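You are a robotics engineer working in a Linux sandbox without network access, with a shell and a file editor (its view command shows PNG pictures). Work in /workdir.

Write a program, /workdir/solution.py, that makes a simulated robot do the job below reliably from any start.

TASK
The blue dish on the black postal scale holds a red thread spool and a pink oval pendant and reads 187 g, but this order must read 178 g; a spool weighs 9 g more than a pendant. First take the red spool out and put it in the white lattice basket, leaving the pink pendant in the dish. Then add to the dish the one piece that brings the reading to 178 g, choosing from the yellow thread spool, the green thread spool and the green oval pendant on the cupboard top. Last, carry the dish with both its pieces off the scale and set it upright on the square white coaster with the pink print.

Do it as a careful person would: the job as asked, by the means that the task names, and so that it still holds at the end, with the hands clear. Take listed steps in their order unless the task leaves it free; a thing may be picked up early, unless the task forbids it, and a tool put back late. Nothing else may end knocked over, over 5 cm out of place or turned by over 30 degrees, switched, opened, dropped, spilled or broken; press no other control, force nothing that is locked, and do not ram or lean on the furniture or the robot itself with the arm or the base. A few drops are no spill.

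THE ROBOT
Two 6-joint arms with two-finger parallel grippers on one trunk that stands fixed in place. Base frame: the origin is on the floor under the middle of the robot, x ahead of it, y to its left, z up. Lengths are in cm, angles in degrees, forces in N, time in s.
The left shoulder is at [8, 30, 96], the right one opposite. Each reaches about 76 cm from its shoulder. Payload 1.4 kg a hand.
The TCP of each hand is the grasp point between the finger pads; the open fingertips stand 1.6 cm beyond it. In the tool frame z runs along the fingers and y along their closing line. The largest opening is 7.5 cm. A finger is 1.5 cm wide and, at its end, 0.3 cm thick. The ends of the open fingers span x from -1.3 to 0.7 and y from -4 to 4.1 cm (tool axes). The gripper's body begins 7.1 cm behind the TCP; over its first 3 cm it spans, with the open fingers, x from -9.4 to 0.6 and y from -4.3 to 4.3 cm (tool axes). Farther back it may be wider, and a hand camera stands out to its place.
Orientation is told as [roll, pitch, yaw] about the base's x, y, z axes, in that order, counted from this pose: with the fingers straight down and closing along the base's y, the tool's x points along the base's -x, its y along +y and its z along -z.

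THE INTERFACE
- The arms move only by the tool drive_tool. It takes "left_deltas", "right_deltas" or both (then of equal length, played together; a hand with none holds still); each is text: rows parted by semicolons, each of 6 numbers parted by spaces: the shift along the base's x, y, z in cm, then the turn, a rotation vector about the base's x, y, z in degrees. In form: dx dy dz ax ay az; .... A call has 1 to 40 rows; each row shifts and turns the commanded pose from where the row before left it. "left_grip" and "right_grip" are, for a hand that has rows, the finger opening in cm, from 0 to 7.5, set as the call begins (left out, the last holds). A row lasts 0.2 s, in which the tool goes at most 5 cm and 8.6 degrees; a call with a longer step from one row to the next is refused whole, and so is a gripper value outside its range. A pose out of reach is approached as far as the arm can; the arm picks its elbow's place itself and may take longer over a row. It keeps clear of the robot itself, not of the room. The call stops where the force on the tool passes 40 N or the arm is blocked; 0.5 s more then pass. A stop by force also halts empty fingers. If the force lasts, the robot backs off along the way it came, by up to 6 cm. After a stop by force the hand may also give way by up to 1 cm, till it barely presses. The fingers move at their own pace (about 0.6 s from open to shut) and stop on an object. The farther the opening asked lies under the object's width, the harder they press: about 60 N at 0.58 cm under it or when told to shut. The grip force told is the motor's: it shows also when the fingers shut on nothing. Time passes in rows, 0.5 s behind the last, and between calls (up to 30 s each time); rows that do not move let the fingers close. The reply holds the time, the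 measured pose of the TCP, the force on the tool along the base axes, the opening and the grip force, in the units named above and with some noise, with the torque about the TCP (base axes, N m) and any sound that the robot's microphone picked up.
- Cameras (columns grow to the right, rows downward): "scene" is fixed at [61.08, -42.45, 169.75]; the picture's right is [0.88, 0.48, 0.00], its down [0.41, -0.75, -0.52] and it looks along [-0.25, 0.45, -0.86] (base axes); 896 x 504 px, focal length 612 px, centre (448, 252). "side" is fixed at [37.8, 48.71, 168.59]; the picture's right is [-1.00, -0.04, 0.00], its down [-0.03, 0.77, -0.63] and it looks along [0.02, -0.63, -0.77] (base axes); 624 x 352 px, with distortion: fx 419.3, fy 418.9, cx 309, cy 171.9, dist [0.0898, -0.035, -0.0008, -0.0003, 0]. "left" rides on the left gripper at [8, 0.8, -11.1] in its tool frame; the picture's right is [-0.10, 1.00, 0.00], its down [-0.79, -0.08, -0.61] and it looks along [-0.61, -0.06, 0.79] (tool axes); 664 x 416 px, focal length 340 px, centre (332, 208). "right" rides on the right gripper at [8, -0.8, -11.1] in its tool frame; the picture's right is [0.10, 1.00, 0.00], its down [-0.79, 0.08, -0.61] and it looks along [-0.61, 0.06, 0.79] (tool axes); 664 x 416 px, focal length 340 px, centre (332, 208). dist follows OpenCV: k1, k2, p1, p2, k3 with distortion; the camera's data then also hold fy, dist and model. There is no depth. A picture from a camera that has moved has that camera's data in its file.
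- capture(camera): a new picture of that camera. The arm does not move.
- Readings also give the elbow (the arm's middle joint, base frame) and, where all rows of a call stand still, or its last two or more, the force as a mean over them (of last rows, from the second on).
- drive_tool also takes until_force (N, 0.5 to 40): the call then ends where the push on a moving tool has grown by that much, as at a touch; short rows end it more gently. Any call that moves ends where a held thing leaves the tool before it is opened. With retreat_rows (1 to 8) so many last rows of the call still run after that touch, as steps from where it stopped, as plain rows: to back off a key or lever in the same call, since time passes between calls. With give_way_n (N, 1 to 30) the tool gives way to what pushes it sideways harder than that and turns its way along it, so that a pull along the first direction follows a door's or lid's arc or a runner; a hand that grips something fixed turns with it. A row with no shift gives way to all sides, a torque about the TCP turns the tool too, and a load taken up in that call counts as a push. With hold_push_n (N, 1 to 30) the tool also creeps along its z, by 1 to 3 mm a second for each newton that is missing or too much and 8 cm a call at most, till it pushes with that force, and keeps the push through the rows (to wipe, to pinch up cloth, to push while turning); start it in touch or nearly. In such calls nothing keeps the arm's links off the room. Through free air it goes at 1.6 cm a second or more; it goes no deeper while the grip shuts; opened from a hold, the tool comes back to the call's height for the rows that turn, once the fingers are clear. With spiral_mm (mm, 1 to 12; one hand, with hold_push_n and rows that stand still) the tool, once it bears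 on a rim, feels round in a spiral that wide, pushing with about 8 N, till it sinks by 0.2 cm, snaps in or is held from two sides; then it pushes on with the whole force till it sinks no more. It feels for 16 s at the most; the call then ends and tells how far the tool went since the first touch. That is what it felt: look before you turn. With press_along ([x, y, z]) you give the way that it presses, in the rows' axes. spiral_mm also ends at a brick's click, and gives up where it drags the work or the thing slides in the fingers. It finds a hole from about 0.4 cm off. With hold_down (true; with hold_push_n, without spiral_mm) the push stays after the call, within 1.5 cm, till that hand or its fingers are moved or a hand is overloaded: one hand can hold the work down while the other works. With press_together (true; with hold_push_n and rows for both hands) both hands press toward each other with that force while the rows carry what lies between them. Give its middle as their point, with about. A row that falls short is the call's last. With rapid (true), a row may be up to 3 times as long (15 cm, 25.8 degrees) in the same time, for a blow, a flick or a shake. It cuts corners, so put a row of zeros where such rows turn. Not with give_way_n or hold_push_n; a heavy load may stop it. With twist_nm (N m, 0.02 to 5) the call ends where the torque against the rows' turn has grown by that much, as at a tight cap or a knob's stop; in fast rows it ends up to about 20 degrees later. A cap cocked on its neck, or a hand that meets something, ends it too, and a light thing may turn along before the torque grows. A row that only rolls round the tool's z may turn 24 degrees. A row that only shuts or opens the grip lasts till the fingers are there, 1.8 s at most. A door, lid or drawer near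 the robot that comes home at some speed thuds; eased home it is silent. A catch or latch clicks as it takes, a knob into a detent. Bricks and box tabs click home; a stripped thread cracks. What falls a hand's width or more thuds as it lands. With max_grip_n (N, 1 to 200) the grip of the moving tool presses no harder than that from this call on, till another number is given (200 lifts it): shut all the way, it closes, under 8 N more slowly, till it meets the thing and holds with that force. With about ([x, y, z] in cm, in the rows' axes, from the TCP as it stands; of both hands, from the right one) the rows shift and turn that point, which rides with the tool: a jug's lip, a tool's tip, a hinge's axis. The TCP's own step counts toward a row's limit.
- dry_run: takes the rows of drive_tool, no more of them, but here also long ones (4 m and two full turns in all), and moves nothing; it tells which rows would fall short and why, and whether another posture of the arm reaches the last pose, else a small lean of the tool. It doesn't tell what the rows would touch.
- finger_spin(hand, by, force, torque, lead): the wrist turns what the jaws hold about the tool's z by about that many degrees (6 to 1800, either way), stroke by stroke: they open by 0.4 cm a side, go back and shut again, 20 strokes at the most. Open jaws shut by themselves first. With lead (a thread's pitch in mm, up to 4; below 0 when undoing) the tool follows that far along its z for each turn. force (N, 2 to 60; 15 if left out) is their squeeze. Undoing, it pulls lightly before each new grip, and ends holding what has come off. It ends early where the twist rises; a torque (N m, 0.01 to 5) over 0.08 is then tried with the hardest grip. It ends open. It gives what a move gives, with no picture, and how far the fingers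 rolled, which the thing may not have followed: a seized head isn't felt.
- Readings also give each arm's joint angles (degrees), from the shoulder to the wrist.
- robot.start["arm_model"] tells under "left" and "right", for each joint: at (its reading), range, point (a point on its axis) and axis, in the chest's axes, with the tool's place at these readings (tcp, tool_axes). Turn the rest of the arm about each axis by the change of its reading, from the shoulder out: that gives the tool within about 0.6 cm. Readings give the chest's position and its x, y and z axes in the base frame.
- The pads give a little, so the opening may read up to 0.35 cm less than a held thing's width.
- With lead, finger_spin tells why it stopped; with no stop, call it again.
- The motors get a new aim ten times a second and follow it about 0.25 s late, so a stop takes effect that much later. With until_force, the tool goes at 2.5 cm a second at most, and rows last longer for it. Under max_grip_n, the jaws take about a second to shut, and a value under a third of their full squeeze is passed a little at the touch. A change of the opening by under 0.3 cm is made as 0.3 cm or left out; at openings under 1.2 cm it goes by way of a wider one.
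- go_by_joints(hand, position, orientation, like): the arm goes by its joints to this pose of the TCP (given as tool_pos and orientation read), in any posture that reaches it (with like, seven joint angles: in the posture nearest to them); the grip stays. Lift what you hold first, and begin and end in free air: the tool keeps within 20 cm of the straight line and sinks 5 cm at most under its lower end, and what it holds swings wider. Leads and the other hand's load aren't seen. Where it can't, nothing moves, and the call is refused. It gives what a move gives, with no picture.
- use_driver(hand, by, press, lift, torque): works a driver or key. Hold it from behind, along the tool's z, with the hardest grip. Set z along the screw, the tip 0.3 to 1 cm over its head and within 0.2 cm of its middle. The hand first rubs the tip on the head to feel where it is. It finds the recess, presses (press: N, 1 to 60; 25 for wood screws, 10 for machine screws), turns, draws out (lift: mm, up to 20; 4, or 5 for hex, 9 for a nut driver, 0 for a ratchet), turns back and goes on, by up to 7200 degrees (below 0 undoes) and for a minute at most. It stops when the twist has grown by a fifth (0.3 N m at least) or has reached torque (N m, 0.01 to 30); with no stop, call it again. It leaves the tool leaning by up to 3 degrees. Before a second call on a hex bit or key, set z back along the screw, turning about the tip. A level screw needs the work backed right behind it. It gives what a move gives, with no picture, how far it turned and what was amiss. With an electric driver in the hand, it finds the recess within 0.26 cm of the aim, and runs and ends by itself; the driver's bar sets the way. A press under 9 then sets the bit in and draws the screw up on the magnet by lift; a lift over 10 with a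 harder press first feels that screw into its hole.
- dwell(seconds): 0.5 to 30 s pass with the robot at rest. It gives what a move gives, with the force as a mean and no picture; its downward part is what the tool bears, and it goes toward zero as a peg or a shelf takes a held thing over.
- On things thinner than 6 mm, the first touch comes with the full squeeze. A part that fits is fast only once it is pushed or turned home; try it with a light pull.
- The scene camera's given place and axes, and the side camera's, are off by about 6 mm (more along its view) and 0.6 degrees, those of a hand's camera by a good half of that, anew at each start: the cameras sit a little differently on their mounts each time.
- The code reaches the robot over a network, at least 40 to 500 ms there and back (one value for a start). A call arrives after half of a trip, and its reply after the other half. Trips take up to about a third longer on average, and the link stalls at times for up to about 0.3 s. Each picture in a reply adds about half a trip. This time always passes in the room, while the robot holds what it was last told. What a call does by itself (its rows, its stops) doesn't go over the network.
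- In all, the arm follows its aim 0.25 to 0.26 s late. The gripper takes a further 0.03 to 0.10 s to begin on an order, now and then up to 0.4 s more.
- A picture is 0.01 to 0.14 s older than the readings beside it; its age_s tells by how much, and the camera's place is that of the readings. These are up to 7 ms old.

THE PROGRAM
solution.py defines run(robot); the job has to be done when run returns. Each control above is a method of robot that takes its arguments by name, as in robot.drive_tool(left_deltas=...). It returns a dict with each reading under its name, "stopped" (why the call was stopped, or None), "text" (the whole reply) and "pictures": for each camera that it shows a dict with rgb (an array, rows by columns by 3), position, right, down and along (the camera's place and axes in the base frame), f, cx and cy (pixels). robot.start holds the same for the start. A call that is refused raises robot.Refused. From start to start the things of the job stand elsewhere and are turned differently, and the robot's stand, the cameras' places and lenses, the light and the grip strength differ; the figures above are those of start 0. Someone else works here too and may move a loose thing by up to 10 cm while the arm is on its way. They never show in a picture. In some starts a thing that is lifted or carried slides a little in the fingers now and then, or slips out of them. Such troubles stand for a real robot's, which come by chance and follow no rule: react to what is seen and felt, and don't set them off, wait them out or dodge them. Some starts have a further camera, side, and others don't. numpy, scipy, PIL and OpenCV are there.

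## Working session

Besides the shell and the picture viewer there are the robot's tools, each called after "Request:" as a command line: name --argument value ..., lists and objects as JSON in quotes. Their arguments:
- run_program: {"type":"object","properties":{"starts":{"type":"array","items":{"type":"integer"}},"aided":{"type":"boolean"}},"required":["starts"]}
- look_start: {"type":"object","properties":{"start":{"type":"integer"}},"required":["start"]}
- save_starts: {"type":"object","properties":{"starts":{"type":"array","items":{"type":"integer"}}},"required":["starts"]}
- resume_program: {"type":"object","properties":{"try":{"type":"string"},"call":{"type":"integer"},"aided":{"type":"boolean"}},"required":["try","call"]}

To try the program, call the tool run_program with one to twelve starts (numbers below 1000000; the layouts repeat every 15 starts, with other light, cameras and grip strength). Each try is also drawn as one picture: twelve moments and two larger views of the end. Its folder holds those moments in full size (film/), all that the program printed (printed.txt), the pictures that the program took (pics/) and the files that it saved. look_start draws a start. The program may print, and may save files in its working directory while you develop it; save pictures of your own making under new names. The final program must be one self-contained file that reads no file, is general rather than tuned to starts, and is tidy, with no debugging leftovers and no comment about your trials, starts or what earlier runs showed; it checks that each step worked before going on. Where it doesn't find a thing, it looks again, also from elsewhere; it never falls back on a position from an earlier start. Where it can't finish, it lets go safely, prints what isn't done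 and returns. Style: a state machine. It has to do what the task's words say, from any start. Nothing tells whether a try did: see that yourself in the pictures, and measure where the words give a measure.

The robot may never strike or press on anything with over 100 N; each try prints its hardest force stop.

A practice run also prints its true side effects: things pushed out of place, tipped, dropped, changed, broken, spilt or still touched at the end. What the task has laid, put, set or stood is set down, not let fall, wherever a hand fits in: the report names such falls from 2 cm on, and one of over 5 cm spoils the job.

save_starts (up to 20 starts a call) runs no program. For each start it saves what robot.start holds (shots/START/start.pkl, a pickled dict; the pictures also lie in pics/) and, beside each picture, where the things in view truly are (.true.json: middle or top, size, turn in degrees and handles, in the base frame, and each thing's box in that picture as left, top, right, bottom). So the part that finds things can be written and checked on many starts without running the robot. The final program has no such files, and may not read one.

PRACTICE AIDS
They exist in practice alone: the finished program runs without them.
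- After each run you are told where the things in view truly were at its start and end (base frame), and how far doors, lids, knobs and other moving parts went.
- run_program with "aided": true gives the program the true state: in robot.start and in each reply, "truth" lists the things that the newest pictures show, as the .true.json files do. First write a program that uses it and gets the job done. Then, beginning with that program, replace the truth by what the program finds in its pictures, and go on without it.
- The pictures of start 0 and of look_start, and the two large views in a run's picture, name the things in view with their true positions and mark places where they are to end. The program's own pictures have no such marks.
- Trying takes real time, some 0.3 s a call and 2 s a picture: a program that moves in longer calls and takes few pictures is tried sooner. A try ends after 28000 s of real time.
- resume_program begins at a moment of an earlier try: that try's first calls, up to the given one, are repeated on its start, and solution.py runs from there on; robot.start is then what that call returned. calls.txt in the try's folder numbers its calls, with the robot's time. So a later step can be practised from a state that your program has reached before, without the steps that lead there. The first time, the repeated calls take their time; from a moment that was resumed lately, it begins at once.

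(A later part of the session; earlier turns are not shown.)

View /tmp/m.png

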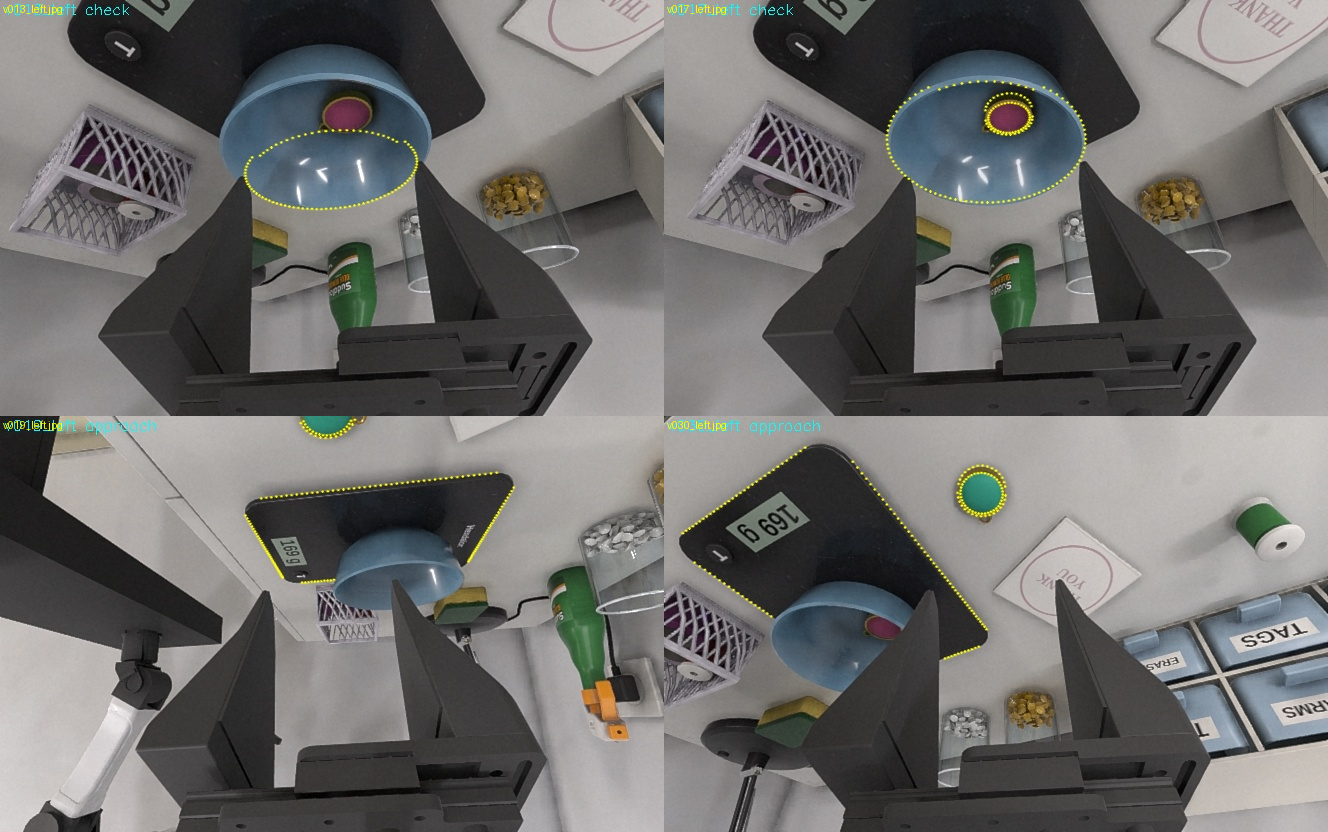

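```bash
cd /workdir && ls && ls dev && wc -l dev/p1.py dev/p2.py && cat build.sh && cat dev/p1.py
```

```text
__pycache__
build.sh
dev
pics
runs
shots
solution.py
start0
summ.py
calib.py
col.py
ed.py
explib.py
fing.py
hook.py
kin.py
lg.sh
mont.py
ov.py
p1.py
p1_010.py
p2.py
p2_010.py
rep.py
sol.py
sol_old.py
sum.sh
t_cmp.py
t_dish.py
t_fixed.py
t_hand.py
t_lag.py
t_large.py
t_loop.py
t_mount.py
t_mount2.py
t_plan.py
t_spare.py
t_tape.py
t_tmp.py
  571 dev/p1.py
  911 dev/p2.py
 1482 total
#!/bin/sh
# build.sh [dev] ['"red spool","dish"']  (second argument: things to drop on purpose, dev only)
cd /workdir; cat dev/p1.py dev/p2.py > dev/sol.py; cp dev/sol.py solution.py
[ "$1" = dev ] && sed "s/^_FAULTS = ()/_FAULTS = [$2]/" dev/hook.py >> solution.py
python -m py_compile solution.py && echo built $1 $2
"""Swap the red spool in the dish for the green pendant, then move the dish to the coaster.

The fixed cameras give the rough places of things. Before each grasp and each release the
hand's camera fits the outline of the thing, which gives its pose relative to the fingers
however far the arm is from its readings. Lengths are in cm, angles in degrees.
"""
from dataclasses import dataclass, replace
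from enum import Enum, auto
from functools import partial
from typing import Callable

import cv2
import numpy as np
from scipy.ndimage import map_coordinates, uniform_filter1d
from scipy.spatial.transform import Rotation

TOP = 85.0                                  # height of the cupboard top
AREA = np.array([[20.0, -45.0], [75.0, 50.0]])      # the part of it that is searched
UP = np.array([0.0, 0.0, 1.0])


# ---------------------------------------------------------------------------- geometry

def unit(v):
    return v / (np.linalg.norm(v, axis=-1, keepdims=True) + 1e-12)


def turn(vector):
    return Rotation.from_rotvec(vector, degrees=True).as_matrix()


def turn_vector(matrix):
    return Rotation.from_matrix(matrix).as_rotvec(degrees=True)


def yaw(angle):
    return turn(angle * UP)


def bearing(v):
    return np.degrees(np.arctan2(v[1], v[0]))


def level(angle):
    """The level unit vector with this bearing."""
    return yaw(angle)[:, 0]


def lean(axis):
    """The angle between an axis and the vertical."""
    return np.degrees(np.arccos(np.clip(axis[2], -1, 1)))


def righting(axis):
    """The smallest turn that makes an axis point up."""
    return turn(unit(np.cross(axis, UP)) * lean(axis))


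def gap(a, b):
    """The level distance between two points."""
    return float(np.linalg.norm(a[:2] - b[:2]))


def ring(radius, z, count):
    angles = np.linspace(0, 2 * np.pi, count, endpoint=False)
    return np.c_[radius * np.cos(angles), radius * np.sin(angles), np.full(count, z)]


def grid(half_x, half_y, step):
    x, y = np.meshgrid(np.arange(-half_x, half_x + 1e-6, step),
                       np.arange(-half_y, half_y + 1e-6, step))
    return np.c_[x.ravel(), y.ravel(), np.zeros(x.size)]


@dataclass(frozen=True)
class Pose:
    p: np.ndarray
    R: np.ndarray

    def __matmul__(self, other):
        return Pose(self.place(other.p), self.R @ other.R)

    def place(self, points):
        return np.asarray(points) @ self.R.T + self.p

    def local(self, points):
        return (points - self.p) @ self.R

    def inverse(self):
        return Pose(-self.p @ self.R, self.R.T)

    def shifted(self, shift):
        return Pose(self.p + shift, self.R)

    def turned(self, matrix):
        return Pose(self.p, matrix @ self.R)

    def at_height(self, z):
        return self.shifted((z - self.p[2]) * UP)

    def toward(self, other, share):
        rest = turn_vector(other.R @ self.R.T)
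        return self.shifted(share * (other.p - self.p)).turned(turn(share * rest))

    @property
    def axis(self):
        return self.R[:, 2]


def upright(point, angle=0.0):
    return Pose(np.array(point, float), yaw(angle))


def pinned(local, point, R):
    """The pose with this orientation that brings a place in its own frame to the point."""
    return Pose(point - R @ local, R)


# ---------------------------------------------------------------------------- the things

@dataclass(frozen=True)
class Contour:
    """Points of an outline, its direction there, and the way that the channel falls.

    With a width it is a bright band instead of an edge.
    """
    points: np.ndarray
    along: np.ndarray
    out: np.ndarray
    channel: str
    width: float = 0.0

    def where(self, keep):
        return replace(self, points=self.points[keep], along=self.along[keep], out=self.out[keep])

    def facing(self, eye):
        return ((eye - self.points) * self.out).sum(1) > 0


def circle(radius, z, channel, count, width=0.0):
    out = ring(1.0, 0.0, count)
    return Contour(ring(radius, z, count), np.cross(UP, out), out, channel, width)


def line(a, b, out, channel, count, width=0.0):
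    along = unit(np.subtract(b, a))
    return Contour(np.linspace(a, b, count), np.tile(along, (count, 1)),
                   np.tile(out, (count, 1)), channel, width)


def rectangle(half, z, corner, channel, width=0.0):
    sides = []
    for k, out in enumerate(ring(1.0, 0.0, 4)):
        middle = out * half[k % 2] + z * UP
        reach = half[1 - k % 2] - corner
        span = np.cross(UP, out) * reach
        sides.append(line(middle - span, middle + span, out, channel, int(5 * reach), width))
    return sides


def silhouette(radius, low, high, channel, count, eye):
    """The outline of a flat upright cylinder seen from above."""
    top, foot = circle(radius, high, channel, count), circle(radius, low, channel, count)
    return [top.where(~top.facing(eye)), foot.where(foot.facing(eye))]


@dataclass(frozen=True, eq=False)
class Kind:
    """A thing's model. Its origin is in the middle of its foot and its z points up."""
    name: str
    height: float
    radius: float
    top: Callable               # (x, y, margin) -> height of its upper side, grown by the margin
    outline: Callable = None    # eye -> contours
    hue: tuple = None           # where a patch of colour tells its place
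    turns: range = range(1)     # the bearings in which it looks different
    sure: float = 0.6           # share of its outline that has to show
    floor: float = None         # height at which it bears other things
    profile: tuple = None       # (radius, height) of its outside, unless it is a cylinder

    @property
    def middle(self):
        return self.height / 2 * UP

    @property
    def hull(self):
        profile = self.profile or ((self.radius, 0), (self.radius, self.height))
        return np.vstack([ring(radius, z, 24) for radius, z in profile] + [np.zeros((1, 3))])


def round_top(radius, height):
    return lambda x, y, margin: np.where(np.hypot(x, y) < radius + margin, height, -np.inf)


DISH_RIM, DISH_HEIGHT, DISH_WALL, DISH_SLOPE = 6.15, 5.1, 0.35, 15.0
DISH_OUTSIDE = ((3.7, 0.0), (5.3, 1.7), (DISH_RIM, DISH_HEIGHT))       # radius, height
DISH_INSIDE = ((3.5, 0.35), (4.95, 1.85), (DISH_RIM - DISH_WALL, DISH_HEIGHT))
BASKET_HALF, BASKET_HEIGHT, BASKET_WALL, BASKET_FLOOR = np.array([6.25, 4.25]), 6.0, 0.4, 0.3
SCALE_HALF, SCALE_HEIGHT, TARE_BUTTON = np.array([11.0, 8.5]), 1.8, np.array([8.6, 5.5])
SPOOL_RADIUS, SPOOL_HEIGHT, FLANGE, THREAD_RADIUS, THREAD_END = 1.4, 4.3, 0.3, 1.22, 0.68
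PENDANT_RADIUS, PENDANT_EDGE, DOME_RADIUS = 1.7, 0.7, 1.5
LOOP_PLACE, LOOP_RADIUS = np.array([2.25, 0.0, 0.35]), 0.55


def scale_top(x, y, margin):
    """The button counts as a bump to keep off, at both ends as the outline doesn't tell them apart."""
    beyond = np.maximum(abs(x) - SCALE_HALF[0], abs(y) - SCALE_HALF[1])
    button = np.hypot(*(np.sign(x) * v - at for v, at in zip((x, y), TARE_BUTTON)))
    return np.select([button < 1.1 + margin, beyond < margin], [SCALE_HEIGHT + 0.5, SCALE_HEIGHT], -np.inf)


def dish_top(x, y, margin):
    radius = np.hypot(x, y)
    inside = np.interp(radius + margin, *zip(*DISH_INSIDE))
    return np.where(radius < DISH_RIM + margin, inside, -np.inf)


def dish_outline(eye):
    """The rim's outer edge, but its inner edge where the outside of the wall shows below it."""
    rim = circle(DISH_RIM, DISH_HEIGHT, "blue", 90)
    lip = circle(DISH_RIM - DISH_WALL, DISH_HEIGHT, "dark", 90)
    near = replace(rim, out=rim.out - 0.7 * UP).facing(eye)
    return [rim.where(~near), lip.where(near)]


def basket_top(x, y, margin):
    beyond = np.maximum(abs(x) - BASKET_HALF[0], abs(y) - BASKET_HALF[1])
    return np.select([beyond < -BASKET_WALL - margin, beyond < margin],
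                     [BASKET_FLOOR, BASKET_HEIGHT], -np.inf)


def spool_outline(channel, eye):
    contours, off = [], np.hypot(eye[0], eye[1])
    thread = [THREAD_END + 0.1, SPOOL_HEIGHT - THREAD_END - 0.1]
    for end, (z, out) in enumerate(((0.0, -UP), (SPOOL_HEIGHT, UP))):
        beyond = (eye - z * UP) @ out
        if beyond > 0:
            face = circle(SPOOL_RADIUS, z, "white", 28)
            contours += [face.where(~face.facing(eye)), circle(0.33, z + 0.03 * out[2], "dark", 10)]
            thread[end] -= out[2] * min(0.65 * beyond / off, 2.0)
        radius, depth = (SPOOL_RADIUS, FLANGE) if beyond > 0 else (THREAD_RADIUS, THREAD_END)
        edge = circle(radius, z - depth * out[2], channel, 32)
        edge = edge.where(edge.out @ unit(eye * [1, 1, 0]) > 0.4)
        contours.append(replace(edge, out=np.tile(out, (len(edge.out), 1))))
    if off > 2 * SPOOL_RADIUS:
        for side in (-1, 1):
            out = level(bearing(eye) + side * np.degrees(np.arccos(THREAD_RADIUS / off)))
            contours.append(line(*(THREAD_RADIUS * out + z * UP for z in thread), out, channel, 12))
    return contours


def pendant_outline(channel):
    return lambda eye: ([circle(DOME_RADIUS, PENDANT_EDGE, channel, 40)]
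                        + silhouette(PENDANT_RADIUS, 0.0, PENDANT_EDGE, "gold", 32, eye))


def pendant_top(x, y, margin):
    return np.maximum(round_top(PENDANT_RADIUS, 0.9)(x, y, margin),
                      round_top(LOOP_RADIUS, 0.5)(x - LOOP_PLACE[0], y, margin))


def tape(name, height, channel):
    return Kind(name, height, 2.4, round_top(2.4, height),
                lambda eye: [circle(1.95, height, channel, 36, width=0.9)], sure=0.4)


def spool(name, channel, hue):
    return Kind(name, SPOOL_HEIGHT, SPOOL_RADIUS, round_top(SPOOL_RADIUS + 0.5, SPOOL_HEIGHT),
                partial(spool_outline, channel), hue=hue, sure=0.55)


DISH = Kind("dish", DISH_HEIGHT, DISH_RIM, dish_top, dish_outline,
            floor=DISH_INSIDE[0][1], profile=DISH_OUTSIDE)
SCALE = Kind("scale", SCALE_HEIGHT, 8.5, scale_top,
             lambda eye: rectangle(SCALE_HALF, 1.5, 2.0, "dark"),
             turns=range(0, 180, 4), sure=0.45, floor=SCALE_HEIGHT)
BASKET = Kind("basket", BASKET_HEIGHT, 4.25, basket_top,
              lambda eye: rectangle(BASKET_HALF - BASKET_WALL / 2, BASKET_HEIGHT - 0.1, 0.4,
                                    "lilac", BASKET_WALL),
              turns=range(0, 180, 4), sure=0.68, floor=BASKET_FLOOR)
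COASTER = Kind("coaster", 0.4, 4.75, round_top(5.3, 0.4),
               lambda eye: [circle(4.03, 0.4, "ink", 72, width=0.12)], floor=0.4)
SPOOL = spool("red spool", "red", (346, 372))
GREEN_PENDANT = Kind("green pendant", PENDANT_EDGE, PENDANT_RADIUS, pendant_top,
                     pendant_outline("green"), hue=(148, 182))
PINK_PENDANT = Kind("pink pendant", PENDANT_EDGE, PENDANT_RADIUS, pendant_top,
                    pendant_outline("red"), hue=(320, 345))
TAPES = (tape("purple tape", 3.0, "purple"), tape("pink tape", 1.5, "lilac"))
SPARE_SPOOLS = (spool("yellow spool", "gold", (40, 56)), spool("green spool", "green", (105, 146)))


# ---------------------------------------------------------------------------- the hand's shape

FINGER_BACK = 0.7
FINGER = np.array([                 # sections: z, x of the flaring edge, thickness
    [1.6, -0.5, 0.3], [0.35, -1.55, 0.4], [-1.15, -2.6, 0.65], [-2.8, -3.9, 1.3], [-4.4, -7.0, 1.95],
    [-5.2, -9.0, 2.2], [-7.1, -9.4, 2.2]])
FINGER_SEEN_OUTER = np.array([      # a finger's outline as its camera sees it, y from the pad
    [0.7, 0.26, 1.0], [0.7, 0.44, 0.1], [0.7, 0.65, -1.15], [0.7, 1.3, -2.8], [0.7, 1.96, -4.4]])
FINGER_SEEN_INNER = np.array([[0.3, 0, 1.46], [-0.45, 0, 1.46], [-1.5, 0, 0.36], [-2.5, 0, -1.12],
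                              [-3.4, 0, -2.57]])
FINGER_SEEN_TIP = np.array([[0.7, 0.04, 1.29], [0.7, 0.17, 1.29]])
CAMERA_PLACE, CAMERA_RADIUS = np.array([8.0, 0.0, -11.1]), 2.0
WIDE = 7.5


def on_finger(points, opening, side):
    return (points + [0, opening / 2, 0]) * [1, side, 1]


def finger_points(z_values):
    flare, thick = (np.interp(z_values, FINGER[::-1, 0], FINGER[::-1, k]) for k in (1, 2))
    return np.vstack([np.c_[FINGER_BACK + share * (flare - FINGER_BACK), y * thick, z_values]
                      for share in (0, 0.5, 1) for y in (0, 1)])


def hand_points(opening):
    """Points on the surface of the fingers and the camera, in the tool frame."""
    finger = finger_points(np.r_[np.arange(1.6, -3, -0.4), np.arange(-3, -7.2, -1.0)])
    camera = CAMERA_PLACE + CAMERA_RADIUS * np.vstack([np.eye(3), -np.eye(3)])
    palm = np.linspace([FINGER_BACK, -4.3, -7.1], [FINGER_BACK, 4.3, -7.1], 7)
    return np.vstack([on_finger(finger, opening, side) for side in (-1, 1)] + [camera, palm])


def finger_outline(opening):
    contours = []
    for side in (-1, 1):
        for chain, out in ((FINGER_SEEN_OUTER, [0, side, 0]), (FINGER_SEEN_INNER, [0, -side, 0]),
                           (FINGER_SEEN_TIP, [1, 0, 1])):
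            corners = on_finger(chain, opening, side)
            contours += [line(a, b, out, "dark", 5) for a, b in zip(corners, corners[1:])]
    return contours


# ---------------------------------------------------------------------------- seeing

class View:
    """One picture, free of distortion and colour cast, and the camera that took it."""

    def __init__(self, picture, camera=None):
        self.camera = camera or camera_of(picture)
        self.f = np.array([picture["f"], picture.get("fy", picture["f"])])
        self.centre = np.array([picture["cx"], picture["cy"]]) - 0.5
        rgb = picture["rgb"]
        if "dist" in picture:
            lens = np.vstack([np.c_[np.diag(self.f), self.centre], UP])
            rgb = cv2.undistort(rgb, lens, np.array(picture["dist"], float))
        self.size = np.array(rgb.shape[1::-1])
        self.hidden = np.zeros(rgb.shape[:2], np.uint8)
        image = cv2.GaussianBlur(rgb.astype(np.float32), (0, 0), 0.7)
        image /= self._white(image)
        self.hsv = cv2.cvtColor(image, cv2.COLOR_RGB2HSV)
        r, g, b = cv2.split(image)
        grey = (r + g + b) / 3
        vivid = np.clip(5 * self.hsv[..., 1] - 1, 0, 1)
        paper = cv2.erode(((vivid < 0.5) & (grey > 0.45)).astype(np.uint8), np.ones((3, 3)))
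        self.channels = {
            "blue": 3 * (b - r), "red": 2 * (r - g), "green": 2 * (g - r), "gold": 1.5 * (g - b),
            "purple": 3 * (np.minimum(r, b) - g) * vivid, "ink": 5 * (r - g) * paper,
            "lilac": (grey + 2 * (b - g)) * (1 - vivid), "white": image.min(axis=2), "dark": -grey}

    def _white(self, image):
        """The colour of the bare cupboard top."""
        uv = self.project(grid(18, 38, 1.0) + [52, 0, TOP])
        colours = image[tuple(uv[self.shows(uv)].astype(int).T[::-1])]
        if len(colours) < 100:
            colours = image.reshape(-1, 3)[::50]
        grey = colours.mean(1)
        plain = (np.ptp(colours, axis=1) < 0.35 * grey) & (grey > 0.6 * np.percentile(grey, 92))
        return np.median(colours[plain] if plain.sum() > 20 else colours, axis=0) + 1e-3

    def project(self, points):
        q = self.camera.local(points)
        return self.centre + self.f * q[..., :2] / np.maximum(q[..., 2:], 0.1)

    def slope(self, points, normals):
        """How far each point's image goes along its normal for a cm along x, y and z."""
        q = self.camera.local(points)
        across = normals * self.f / q[:, 2:]
        return np.c_[across, -(across * q[:, :2]).sum(1) / q[:, 2]] @ self.camera.R.T

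    def pixels_per_cm(self, point):
        return self.f[0] / max(self.camera.local(point)[2], 3.0)

    def on_level(self, uv, z):
        ray = self.camera.R @ np.r_[(uv - self.centre) / self.f, 1]
        return self.camera.p + ray * (z - self.camera.p[2]) / min(ray[2], -1e-3)

    def shows(self, uv):
        inside = ((uv > 3) & (uv < self.size - 4)).all(axis=-1)
        inside[inside] = self.hidden[tuple(uv[inside].astype(int).T[::-1])] == 0
        return inside

    def sample(self, channel, uv):
        return map_coordinates(self.channels[channel], [uv[..., 1], uv[..., 0]], order=1,
                               mode="nearest")

    def shape(self, points):
        """The mask of the convex body with these corners."""
        mask = np.zeros_like(self.hidden)
        corners = np.clip(self.project(points), -5000, 5000).round().astype(np.int32)
        return cv2.fillConvexPoly(mask, cv2.convexHull(corners), 1)

    def without(self, mask):
        """The same view with more of it hidden."""
        view = object.__new__(View)
        view.__dict__.update(self.__dict__, hidden=self.hidden | mask)
        return view

    def without_hand(self, tool, opening):
        bodies = [on_finger(finger_points(np.array(z)), opening, side)
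                  for side in (-1, 1) for z in ([0.9, -1.0], [-1.0, -3.4], [-3.4, -7.1])]
        bodies.append([[x, y, z] for x in (-9.4, 0.7) for y in (-6, 6) for z in (-5.9, -12)])
        mask = np.max([self.shape(tool.place(body)) for body in bodies], axis=0)
        return self.without(cv2.dilate(mask, np.ones((5, 5))))

    def without_dish(self, dish, look_into):
        mask = self.shape(dish.place(DISH.hull))
        if look_into:
            mask &= 1 - self.shape(dish.place(ring(*DISH_INSIDE[-1], 32)))
        return self.without(mask)


def camera_of(picture):
    axes = np.array([picture["right"], picture["down"], picture["along"]]).T
    return Pose(np.array(picture["position"], float), Rotation.from_matrix(axes).as_matrix())


@dataclass(frozen=True)
class Sighting:
    pose: Pose
    share: float        # of the outline in view, the part that the picture confirms
    shown: float        # the part of the outline that is in view

    @property
    def merit(self):
        return self.share * min(1.0, 0.5 + self.shown)


def match(view, contours, pose, reach):
    """Find the picture's edges within reach (pixels) of the contours of a thing at this pose."""
    offsets = np.linspace(-reach, reach, 2 * int(min(4 * reach, 30)) + 1)
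    found, shown, total = [np.zeros((0, 7))], 0, 0
    for contour in contours:
        total += len(contour.points)
        contour = contour.where(view.shows(view.project(pose.place(contour.points))))
        if not len(contour.points):
            continue
        shown += len(contour.points)
        uv, ahead, outside = (view.project(pose.place(contour.points + 0.01 * step))
                              for step in (0, contour.along, contour.out))
        normals = unit((ahead - uv)[:, ::-1] * [1, -1])
        outward = ((outside - uv) * normals).sum(1) / 0.01
        normals *= np.sign(outward)[:, None]

        def fall(at):
            inner, outer = (view.sample(contour.channel, uv[:, None] + normals[:, None]
                                        * (offsets + at + side)[..., None]) for side in (-1, 1))
            return inner - outer

        if contour.width:
            half = np.maximum(abs(outward) * contour.width / 2, 1.0)[:, None]
            a, b = fall(half), -fall(-half)
            response = uniform_filter1d(np.minimum(a, b) + (a + b) / 4, 3, axis=0)
        else:
            response = fall(0.0)
        best = (response * (1 - 0.3 * (offsets / reach) ** 2)).argmax(1)
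        good = (response.max(1) > 0.06) & (best > 0) & (best < len(offsets) - 1)
        found.append(np.c_[contour.points, uv + normals * offsets[best, None], normals][good])
    return np.split(np.vstack(found), [3, 5], axis=1), shown, total


def fit(view, outline, seed, doubt, reach, pivot=np.zeros(3)):
    """Fit a thing's pose to the picture.

    doubt: how far the seed's pivot may be off in x, y, z and about them; reach: how far to search.
    """
    pose, prior = seed, 1 / np.square(doubt)
    first = reach * view.pixels_per_cm(seed.p)
    for pixels in np.maximum([first, first / 1.6, first / 2.5, first / 4, 3, 2.5], 2.5):
        contours = outline(pose.local(view.camera.p))
        (points, uv, normals), shown, total = match(view, contours, pose, pixels)
        if len(points) < 8:
            return None
        placed, centre = pose.place(points), pose.place(pivot)
        error = miss = ((view.project(placed) - uv) * normals).sum(1)
        slope = view.slope(placed, normals)
        jacobian = np.c_[slope, np.radians(np.cross(placed - centre, slope))]
        strayed = np.r_[centre - seed.place(pivot), turn_vector(pose.R @ seed.R.T)]
        for _ in range(4):
            weight = 0.4 / ((pixels / 5) ** 2 + error ** 2)
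            step = -np.linalg.solve(jacobian.T * weight @ jacobian + np.diag(prior),
                                    jacobian.T @ (weight * miss) + prior * strayed)
            error = miss + jacobian @ step
        pose = pinned(pivot, centre + step[:3], turn(step[3:]) @ pose.R)
    if (strayed ** 2 * prior).max() > 16:
        return None
    return Sighting(pose, (abs(error) < 1.2).sum() / shown, shown / total)


def best_fit(view, kind, seeds, doubt, reach, least_shown=0.3, pivot=np.zeros(3)):
    """The best fit from any of the seeds, or None if the picture doesn't bear it out."""
    fits = [fit(view, kind.outline, seed, doubt, reach, pivot) for seed in seeds]
    fits = [f for f in fits if f and f.share >= kind.sure and f.shown >= least_shown]
    return max(fits, key=lambda f: f.merit, default=None)


def outline_places(view, kind, foot, area, count=4):
    """Upright poses at which the picture, seen from above, is most like a thing's flat outline."""
    cell = 0.2
    contours = kind.outline(100 * UP)
    points, out = (np.vstack([getattr(c, part) for c in contours]) for part in ("points", "out"))
    width, radius = contours[0].width, int(np.hypot(*points[:, :2].T).max() / cell) + 6
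    xs, ys = (np.arange(low - radius * cell, high + radius * cell, cell) for low, high in area.T)
    plane = np.stack(np.broadcast_arrays(xs[:, None], ys, foot + points[0, 2]), axis=-1)
    uv = view.project(plane)
    flat, shows = view.sample(contours[0].channel, uv), view.shows(uv)
    if width:
        size = 2 * int(width / cell / 2) + 5
        flat = np.clip(cv2.morphologyEx(flat, cv2.MORPH_TOPHAT, np.ones((size, size))), 0, 0.2)
        strokes = ((0.0, 1.0), (-width - 0.5, -0.5), (width + 0.5, -0.5))
    else:
        flat = np.clip(flat, -0.6, 0.4)
        strokes = ((-0.3, 1.0), (0.4, -1.0))
    if shows.sum() < 100:
        return []
    flat = cv2.GaussianBlur(np.where(shows, flat, np.median(flat[shows])), (0, 0), 1.0)
    scores = []
    for angle in kind.turns:
        pattern = np.zeros((2 * radius + 1, 2 * radius + 1), np.float32)
        for offset, weight in strokes:
            cells = ((points + offset * out) @ yaw(angle).T / cell).round().astype(int) + radius
            np.add.at(pattern, tuple(np.clip(cells[:, :2], 0, 2 * radius).T), weight)
        scores.append(cv2.matchTemplate(flat.astype(np.float32), pattern, cv2.TM_CCORR))
    score, angles = np.max(scores, axis=0), np.argmax(scores, axis=0)
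    places = []
    for _ in range(count):
        i, j = np.unravel_index(score.argmax(), score.shape)
        places.append(upright([xs[i + radius], ys[j + radius], foot], kind.turns[angles[i, j]]))
        score[max(i - 4, 0):i + 5, max(j - 4, 0):j + 5] = -np.inf
    return places


def colour_places(view, kind, ground):
    """Upright poses under the patches that have a thing's colour and size, the largest first."""
    hue, saturation, value = cv2.split(view.hsv)
    low, high = kind.hue
    mask = ((hue - low) % 360 < high - low) & (saturation > 0.3) & (saturation * value > 0.07)
    mask = cv2.morphologyEx((mask & (view.hidden == 0)).astype(np.uint8), cv2.MORPH_OPEN,
                            np.ones((2, 2)))
    _, _, stats, centres = cv2.connectedComponentsWithStats(mask)
    places = []
    for pixels, centre in zip(stats[1:, cv2.CC_STAT_AREA], centres[1:]):
        rise = max(kind.height / 2, 0.7)
        point = view.on_level(centre, TOP + 1 + rise)
        foot = ground(kind, point)
        point = view.on_level(centre, foot + rise)
        size = pixels / view.pixels_per_cm(point) ** 2
        if pixels >= 10 and 0.6 < size < 20 and ((AREA[0] < point[:2]) & (point[:2] < AREA[1])).all():
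            places.append((size, upright([*point[:2], foot])))
    return [pose for _, pose in sorted(places, key=lambda place: -place[0])]


def with_loop(view, pose):
    """A pendant's pose, turned so that its x points at the loop."""
    angles = np.arange(0, 360, 5)
    loop = ring(0.4, 0.0, 10) + LOOP_PLACE
    uv = view.project(pose.place(np.array([loop @ yaw(angle).T for angle in angles])))
    body = view.without(view.shape(pose.place(GREEN_PENDANT.hull * [1.03, 1.03, 1])))
    gold = np.where(body.shows(uv), view.sample("gold", uv), 0.08).mean(axis=1)
    return pose @ upright([0, 0, 0], angles[uniform_filter1d(gold, 3, mode="wrap").argmax()])
```

```bash
cd /workdir && sed -n 1,480p dev/p2.py
```

```text
# ---------------------------------------------------------------------------- the arms

class Setback(Exception):
    """A step didn't work."""


def aimed(heading, tilt=0.0, roll=0.0):
    """A hand whose fingers point down, swung ahead by the tilt and to the left by the roll."""
    return yaw(heading) @ turn([roll, 0, 0]) @ turn([0, -tilt, 0]) @ np.diag([-1.0, 1.0, -1.0])


def above(tool, rise):
    """The tool raised in the plane of its pads."""
    way = UP - tool.R[:, 1] * tool.R[2, 1]
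    return tool.shifted(rise * way / way[2])


def angle_between(a, b):
    return float(np.linalg.norm(turn_vector(a.R @ b.R.T)))


class Chain:
    """An arm's joints."""

    def __init__(self, model, chest):
        moving = np.linalg.norm(model["axis"], axis=1) > 0.5
        self.home, self.limits = np.array(model["at"])[moving], np.array(model["range"])[moving]
        self.points = chest.place(np.array(model["point"])[moving])
        self.axes = unit(np.array(model["axis"])[moving]) @ chest.R.T
        self.tool = chest @ Pose(np.array(model["tcp"]), np.array(model["tool_axes"]).T)

    def forward(self, angles):
        """The tool's pose at these joint angles, and how it goes with each of them."""
        link, points, axes = upright([0, 0, 0]), [], []
        for point, axis, R in zip(self.points, self.axes,
                                  turn(self.axes * (angles - self.home)[:, None])):
            points.append(link.place(point))
            axes.append(link.R @ axis)
            link = link @ Pose(point - R @ point, R)
        tool = link @ self.tool
        return tool, np.c_[np.radians(np.cross(axes, tool.p - points)), axes].T

    def reaches(self, goal, spare):
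        """Whether the tool gets to the goal with so many degrees to spare in each joint."""
        angles, weights = self.home, np.repeat([1.0, 0.3], 3)
        for _ in range(20):
            tool, slopes = self.forward(angles)
            error = weights * np.r_[goal.p - tool.p, turn_vector(goal.R @ tool.R.T)]
            if np.linalg.norm(error) < 0.05:
                return bool((abs(angles - self.limits.mean(1)) < np.ptp(self.limits, axis=1) / 2
                             - spare).all())
            slopes = weights[:, None] * slopes
            step = np.linalg.solve(slopes.T @ slopes + 1e-4 * np.eye(6), slopes.T @ error)
            angles = angles + step * min(1.0, 25 / abs(step).max())
        return False


TRAVEL = TOP + 13.0             # the TCP's height when an empty hand goes from place to place
FOLDED = 20.0                   # its distance from the arm's foot when the arm is parked
TOUCH = 20.0                    # N, well beyond the joints' friction


class Arm:
    """One arm. Its poses are the readings, corrected by what its camera has shown."""

    def __init__(self, robot, side):
        start = robot.start
        self.robot, self.side = robot, side
        chest = Pose(np.array(start["chest position"]), np.array(start["chest axes"]).T)
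        self.chain = Chain(start["arm_model"][side], chest)
        self.base = self.chain.points[0] * [1, 1, 0]
        self._take(start)
        self.twist, self.rise, self.trued = np.eye(3), 0.0, False
        self.told_mount = self.reading.inverse() @ camera_of(start["pictures"][side])
        self.mount, self.mount_share = self.told_mount, 0.6
        self._find_fingers(start["pictures"][side])

    def _take(self, reply):
        angles = Rotation.from_euler("xyz", reply[f"{self.side}_orientation"], degrees=True)
        self.reading = Pose(np.array(reply[f"{self.side}_tool_pos"]), angles.as_matrix() @ aimed(0))
        self.opening = reply[f"{self.side}_grip_width"]

    def _find_fingers(self, picture):
        """Learn how the camera sits on the hand from where it sees the fingers."""
        view = View(picture)
        seen = fit(view, lambda eye: finger_outline(self.opening),
                   view.camera @ self.told_mount.inverse(), [0.35] * 6, 0.9)
        if seen and seen.share > self.mount_share:
            self.mount, self.mount_share = seen.pose.inverse() @ view.camera, seen.share

    def azimuth(self, point):
        return bearing(point - self.base)

    def _error(self, point):
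        facing = yaw(self.azimuth(point))
        return facing @ self.twist @ facing.T

    @property
    def tool(self):
        return self.reading.turned(self._error(self.reading.p)).shifted(self.rise * UP)

    def _as_read(self, pose):
        return pose.turned(self._error(pose.p).T).shifted(-self.rise * UP)

    def true_tilt(self, seen):
        """Learn the readings' error from a thing known to stand upright. Gives its new pose."""
        in_tool, facing = self.tool.inverse() @ seen, yaw(self.azimuth(self.reading.p))
        self.twist, self.trued = facing.T @ righting(seen.axis) @ facing @ self.twist, True
        return self.tool @ in_tool

    def true_height(self, seen, sunk):
        """Likewise from a thing that seems to have sunk so far into what it rests on."""
        self.rise += sunk
        return seen.shifted(sunk * UP)

    def reaches(self, pose, spare=1.0):
        """Whether the arm gets to this pose with so many cm to spare."""
        farther = pose.shifted(spare * level(self.azimuth(pose.p)))
        return self.chain.reaches(self._as_read(farther), 3.0)

    def aloft(self, pose, z=TRAVEL):
        """The pose above this one, swung outward as far as the arm needs to get there."""
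        across = level(self.azimuth(pose.p) - 90)
        for tilt in range(0, 31, 3):
            raised = pose.at_height(max(z, pose.p[2])).turned(turn(tilt * across))
            if self.reaches(raised):
                return raised
        return pose.at_height(max(z, pose.p[2])).shifted(-3 * level(self.azimuth(pose.p)))

    def look(self):
        picture = self.robot.capture(camera=self.side)["pictures"][self.side]
        self.reading = camera_of(picture) @ self.told_mount.inverse()
        if self.opening > WIDE - 0.2 and self.mount_share < 0.9:
            self._find_fingers(picture)
        return View(picture, self.tool @ self.mount).without_hand(self.tool, self.opening)

    def _drive(self, rows, opening=None, **options):
        options[f"{self.side}_deltas"] = "; ".join(" ".join(f"{v:.4f}" for v in row) for row in rows)
        if opening is not None:
            options[f"{self.side}_grip"] = opening
        reply = self.robot.drive_tool(**options)
        self._take(reply)
        return reply["stopped"]

    def _rows(self, goal, pace):
        """Rows from here to the goal that start and end slowly."""
        aim = self._as_read(goal)
        way = np.r_[aim.p - self.reading.p, turn_vector(aim.R @ self.reading.R.T)]
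        length = max(np.linalg.norm(way[:3]), np.linalg.norm(way[3:]) / 2)
        count = int(np.clip(np.ceil(np.pi / 2 * length / pace), 1, 40))
        shares = np.sin(np.pi * (np.arange(count) + 0.5) / count)
        return np.outer(shares / shares.sum(), way)

    def go(self, goal, pace=3.5, opening=None):
        stopped = self._drive(self._rows(goal, pace), opening)
        if stopped:
            raise Setback(f"the {self.side} arm was stopped: {stopped}")

    def settle(self, goal, pace=2.5):
        """Go to the goal, and make up for what the joints' friction leaves undone."""
        for _ in range(4):
            self.go(goal, pace)
            if np.linalg.norm(self.tool.p - goal.p) < 0.6:
                return
        if np.linalg.norm(self.tool.p - goal.p) > 1.5:
            raise Setback(f"the {self.side} arm fell short")

    def lower(self, start, goal, finest=0.4):
        """Come down this line in steps, each of which makes up for the drift of the last.

        It ends early where the hand or its load comes to rest on something.
        """
        stalls, wound = 0, np.zeros(6)
        while stalls < 3 and self.tool.p[2] > goal.p[2] + finest / 2:
            z = self.tool.p[2]
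            step = np.clip((z - goal.p[2]) / 2, finest, 3.0)
            here, there = (start.toward(goal, share) for share in np.interp(
                [z, z - step], [goal.p[2], start.p[2] + 1e-6], [1.0, 0.0]))
            rows = self._rows(there.shifted(0.3 * (self.tool.p - here.p)).at_height(z - step), 1.0)
            stopped = self._drive(rows, until_force=TOUCH)
            if stopped and "force" not in stopped:
                raise Setback(f"the {self.side} arm was stopped: {stopped}")
            stalls = stalls + 1 if self.tool.p[2] > z - step / 4 else 0
            wound = wound + rows.sum(axis=0) if stalls and not stopped else np.zeros(6)
        if wound.any():
            self._drive([-wound / 3] * 2)

    def grip(self, opening):
        self._drive(np.zeros((1, 6)), opening)

    def climb(self):
        if self.tool.p[2] < TRAVEL - 1.5:
            self.go(self.aloft(self.tool), pace=2.5)

    def _folded(self, azimuth):
        return Pose(self.base + FOLDED * level(azimuth) + TRAVEL * UP, aimed(azimuth, 22))

    @property
    def parked(self):
        return gap(self.tool.p, self.base) < FOLDED + 2

    def travel(self, goal, opening=None):
        """Go there at travelling height. A folded arm first swings round to face the goal."""
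        self.climb()
        if self.parked:
            self.go(self._folded(self.azimuth(goal.p)))
        self.go(goal, opening=opening)

    def leave_start(self):
        """Draw the right hand back from the cupboard before it rises, as a lamp hangs above it."""
        if self.side == "right":
            self.go(self._folded(0).at_height(self.tool.p[2] + 1.5))
        self.park()

    def park(self):
        self.climb()
        for azimuth in (self.azimuth(self.tool.p), 0 if self.side == "right" else 15):
            if gap(self.tool.p, self._folded(azimuth).p) > 2:
                self.go(self._folded(azimuth), opening=WIDE)

    def viewpoint(self, target):
        """A pose from which the camera looks down on the target about as steeply as it can."""
        ray = turn([0, -21, 0]) @ UP
        options = []
        for spin in (0,) if self.side == "right" else (0, 45, 90):
            for outward in range(0, 50, 4):
                azimuth = self.azimuth(target)
                R = turn(outward * level(azimuth - 90)) @ aimed(azimuth + spin, spin / 6)
                eye, down = R @ self.mount.p, R @ ray
                spot = eye + down * (target[2] - TRAVEL - eye[2]) / down[2]
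                options.append((lean(-down) + spin / 7, Pose(target - spot, R)))
        return self.cheapest(options)

    def cheapest(self, options, rise=0.0, onward=lambda pose: [pose], spares=(1.3, 0.3)):
        """Of (cost, pose) options, the cheapest that the arm reaches, also from so far above.

        It has to reach one of the poses that it may go on to from there, too.
        """
        poses = [pose for _, pose in sorted(options, key=lambda option: option[0])]
        for spare in spares:
            for pose in poses:
                if (self.reaches(pose.shifted(rise * UP), spare) and self.reaches(pose, spare)
                        and any(self.reaches(later, spare) for later in onward(pose))):
                    return pose
        raise Setback(f"the {self.side} arm doesn't reach there")


# ---------------------------------------------------------------------------- the cupboard top

BEARERS = (SCALE, COASTER, BASKET, DISH)            # each may stand on those before it
PENDANTS = (GREEN_PENDANT, PINK_PENDANT)


class World:
    """Where the things were last seen."""

    def __init__(self):
        self.poses = {}

    def top(self, kind, points, margin=0.0):
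        pose = self.poses[kind]
        local = (points - pose.p) @ yaw(bearing(pose.R[:, 0]))
        return pose.p[2] + kind.top(local[..., 0], local[..., 1], margin)

    def covers(self, kind, point, margin=0.0):
        return kind in self.poses and np.isfinite(self.top(kind, point, margin))

    def holds(self, bearer, kind, margin=0.0):
        return kind in self.poses and self.covers(bearer, self.poses[kind].place(kind.middle), margin)

    def ground(self, kind, point, margin=0.0):
        """The height at which a thing would rest at this place."""
        if kind is DISH and SCALE not in self.poses:
            return TOP + SCALE.floor
        below = BEARERS[:BEARERS.index(kind)] if kind in BEARERS else BEARERS
        return max([TOP] + [self.poses[bearer].p[2] + bearer.floor for bearer in below
                            if self.covers(bearer, point, margin)])

    def contents(self, bearer):
        return [kind for kind in self.poses
                if bearer in (DISH, BASKET) and kind not in BEARERS and self.holds(bearer, kind)]

    def put(self, kind, pose):
        """Note a thing's new pose. What it holds goes along."""
        for piece in self.contents(kind):
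            old = self.poses[kind]
            swing = (bearing(pose.R[:, 0]) - bearing(old.R[:, 0]) + 90) % 180 - 90
            change = upright(pose.p, swing if kind is BASKET else 0) @ upright(old.p).inverse()
            self.poses[piece] = change @ self.poses[piece]
        self.poses[kind] = pose
        if kind is DISH:
            self.poses.setdefault(SCALE, upright(pose.p).at_height(TOP))

    def lowest(self, places, shape, kinds, margin):
        """How low a shape's origin can come down at each of these places."""
        points = places[:, None] + shape
        tops = np.full(points.shape[:2], TOP)
        for kind in kinds:
            tops = np.maximum(tops, self.top(kind, points, margin))
        return (tops - shape[:, 2]).max(axis=1)

    def besides(self, kind):
        return [other for other in self.poses if other is not kind and other not in self.contents(kind)]


def around(point, reach):
    return point[:2] + np.array([[-reach], [reach]])


def scattered(poses):
    """The poses, and more of them around the first."""
    return poses + [pose.shifted(offset) for pose in poses[:1] for offset in ring(1.6, 0, 6)]


def lying(pose):
    return 45 < lean(pose.axis) < 135


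def lying_spools(place):
    """The poses of a spool that lies on its side at this place."""
    poses = [Pose(place.p + SPOOL_RADIUS * UP, yaw(angle) @ turn([0, 90, 0]))
             for angle in range(0, 180, 30)]
    return [pose.shifted(-pose.R @ SPOOL.middle) for pose in poses]


def underside(kind, pose):
    return pose.place(kind.hull)[:, 2].min()


def along_ray(view, kind, pose, foot):
    """The pose slid along the camera's ray till the thing rests at this height."""
    ray = pose.place(kind.height * UP) - view.camera.p
    return pose.shifted(ray * (foot - underside(kind, pose)) / ray[2])


class Eyes:
    """Finds things in pictures and notes them in the world."""

    def __init__(self, robot, world):
        self.robot, self.world = robot, world
        self.cameras = [name for name in ("scene", "side") if name in robot.start["pictures"]]
        self.hints = {}

    def fixed_views(self):
        for name in self.cameras:
            yield View(self.robot.capture(camera=name)["pictures"][name])

    def from_afar(self, view, kind):
        """The pose of a large thing in a fixed camera's picture, or None."""
        foot = TOP + (SCALE.height if kind is DISH else 0)
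        seen = best_fit(view, kind, outline_places(view, kind, foot, AREA),
                        [3, 3, 2, 0.6, 0.6, 10], 0.7, least_shown=0.6)
        if seen:
            pose = seen.pose.turned(righting(seen.pose.axis))
            return along_ray(view, kind, pose, self.world.ground(kind, pose.p))
        return None

    def survey(self):
        """Note the large things, and where the small ones seem to be."""
        found, self.hints = set(), {}
        for view in self.fixed_views():
            for kind in BEARERS:
                pose = None if kind in found else self.from_afar(view, kind)
                if pose:
                    self.world.put(kind, pose)
                    found.add(kind)
            for kind in (SPOOL, *PENDANTS):
                self.hints.setdefault(kind, []).extend(colour_places(view, kind, self.world.ground)[:3])

    def _large_fit(self, view, kind, doubt, least_shown):
        """Fit a large thing where it was last seen or, failing that, anywhere in the picture."""
        known, near = self.world.poses.get(kind), None
        if known:
            seeds = [known] + outline_places(view, kind, known.p[2], around(known.p, 4))
            near = best_fit(view, kind, scattered(seeds), doubt, 1.0, least_shown)
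            if kind is SCALE or near and near.share > 0.75:
                return near
        for foot in (TOP + SCALE.floor, TOP) if kind is DISH else (TOP,):
            area = around(view.on_level(view.centre - [0, 80], foot), 22)
            far = best_fit(view, kind, scattered(outline_places(view, kind, foot, area)), doubt, 1.0, 0.55)
            if far and far.share > 0.75:
                return far
        return near

    def _sight_large(self, arm, view, kind, least_shown):
        rise, tilt = (0.5, 1.5) if arm.trued else (1.2, 4.0)
        seen = self._large_fit(view, kind, [2, 2, rise, tilt, tilt, 10], least_shown)
        if kind is DISH and arm.trued and not (seen and seen.share > 0.7):
            aslant = self._large_fit(view, kind, [2, 2, 1.5, 12, 12, 10], least_shown)
            if aslant and lean(aslant.pose.axis) > 6 and (not seen or aslant.share > seen.share + 0.15):
                return aslant.pose
        if not seen:
            return None
        feet = [self.world.ground(kind, seen.pose.p, margin) for margin in (-1.5, 1.5)]
        foot = min(feet, key=lambda z: abs(z - seen.pose.p[2]))
        if kind is SCALE or seen.shown < 0.55 or seen.share < 0.7:
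            return along_ray(view, kind, seen.pose.turned(righting(seen.pose.axis)), foot)
        pose = arm.true_tilt(seen.pose)
        return arm.true_height(pose, foot - pose.p[2])

    def _small_fit(self, view, kind, near):
        """Fit a small thing that rests flat or, failing that, in any way."""
        world, known = self.world, self.world.poses.get(kind)
        if kind.hue:
            places = colour_places(view, kind, world.ground)
        else:
            basket = world.poses[BASKET].p
            places = outline_places(view, kind, basket[2] + BASKET_FLOOR, around(basket, 4.5))
        places = [pose for pose in places + [known] * bool(known)
                  if near is None or gap(pose.p, near) < 14][:5]
        fallen = [pose for place in places for pose in lying_spools(place)] * (kind is SPOOL)
        for seeds, rise, tilt in ((places, 0.25, 1), (fallen, 0.3, 4), ((places + fallen), 1.0, 12)):
            seen = best_fit(view, kind, seeds, [2, 2, rise, tilt, tilt, 20], 0.7)
            if seen or not kind.hue:
                return seen
        return None

    def _sight_small(self, arm, view, kind, least_shown, near):
        seen, world = self._small_fit(view, kind, near), self.world
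        if not seen or seen.shown < least_shown:
            return None
        pose = seen.pose.turned(righting(seen.pose.axis)) if lean(seen.pose.axis) < 5 else seen.pose
        pose = with_loop(view, pose) if kind in PENDANTS else pose
        middle = pose.place(kind.middle)
        sunk = world.ground(kind, middle) - underside(kind, pose)
        if near is None and abs(sunk) < 1 and not any(world.covers(b, middle) for b in (DISH, BASKET)):
            return arm.true_height(pose, sunk)
        return pose

    def sight(self, arm, view, kind, least_shown=0.45, near=None):
        """Find a thing in a hand's view, note it, and true the arm by it."""
        view.camera = arm.tool @ arm.mount
        if kind is not DISH and DISH in self.world.poses:
            view = view.without_dish(self.world.poses[DISH], look_into=kind not in BEARERS)
        if kind in BEARERS:
            pose = self._sight_large(arm, view, kind, least_shown)
        else:
            pose = self._sight_small(arm, view, kind, least_shown, near)
        if pose:
            self.world.put(kind, pose)
        return bool(pose)

    def sight_neighbours(self, arm, view, kind):
        """Note what stands near a thing and could be in the hand's way."""
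        place = self.world.poses[kind].p
        if kind not in BEARERS and not self.world.holds(DISH, kind) and self.world.holds(SCALE, kind, 6.0):
            self.sight(arm, view, SCALE)
        for other in (PINK_PENDANT,) if self.world.holds(DISH, kind) else SPARE_SPOOLS:
            self.sight(arm, view, other, near=place)

    def in_goal(self, view, errand):
        """Whether a patch of the thing's colour shows inside its goal."""
        margin = -1.2 if errand.goal is DISH else -BASKET_WALL
        return any(self.world.covers(errand.goal, place.p, margin)
                   for place in colour_places(view, errand.thing, self.world.ground))


# ---------------------------------------------------------------------------- grasps

PAD = np.array([-0.1, 0.0, 0.8])            # the middle between the pads, in the tool frame


def spool_grasps(pose, azimuth):
    if not lying(pose):
        neck = pose.place(SPOOL.middle) + (SPOOL_HEIGHT / 2 - 0.85) * np.sign(pose.axis[2]) * pose.axis
        return [(abs(tilt - 32) / 10 + abs(swing) / 15,
                 pinned(PAD, neck, aimed(azimuth + swing, tilt)))
                for swing in range(-45, 46, 15) for tilt in range(12, 49, 4)]
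    headings = bearing(pose.axis) + np.array([0, 180])
    return [(abs(tilt - 10) / 20 + abs(roll) / 12 + abs((heading - azimuth + 180) % 360 - 180) / 60,
             pinned(PAD, pose.place(SPOOL.middle), aimed(heading, tilt, roll)))
            for heading in headings for tilt in range(-10, 46, 5) for roll in range(-30, 31, 10)]


def pendant_grasps(pose, azimuth):
    grasps = []
    for swing in range(-90, 91, 10):
        off_loop = abs((azimuth + swing - bearing(pose.R[:, 0])) % 180 - 90)
```

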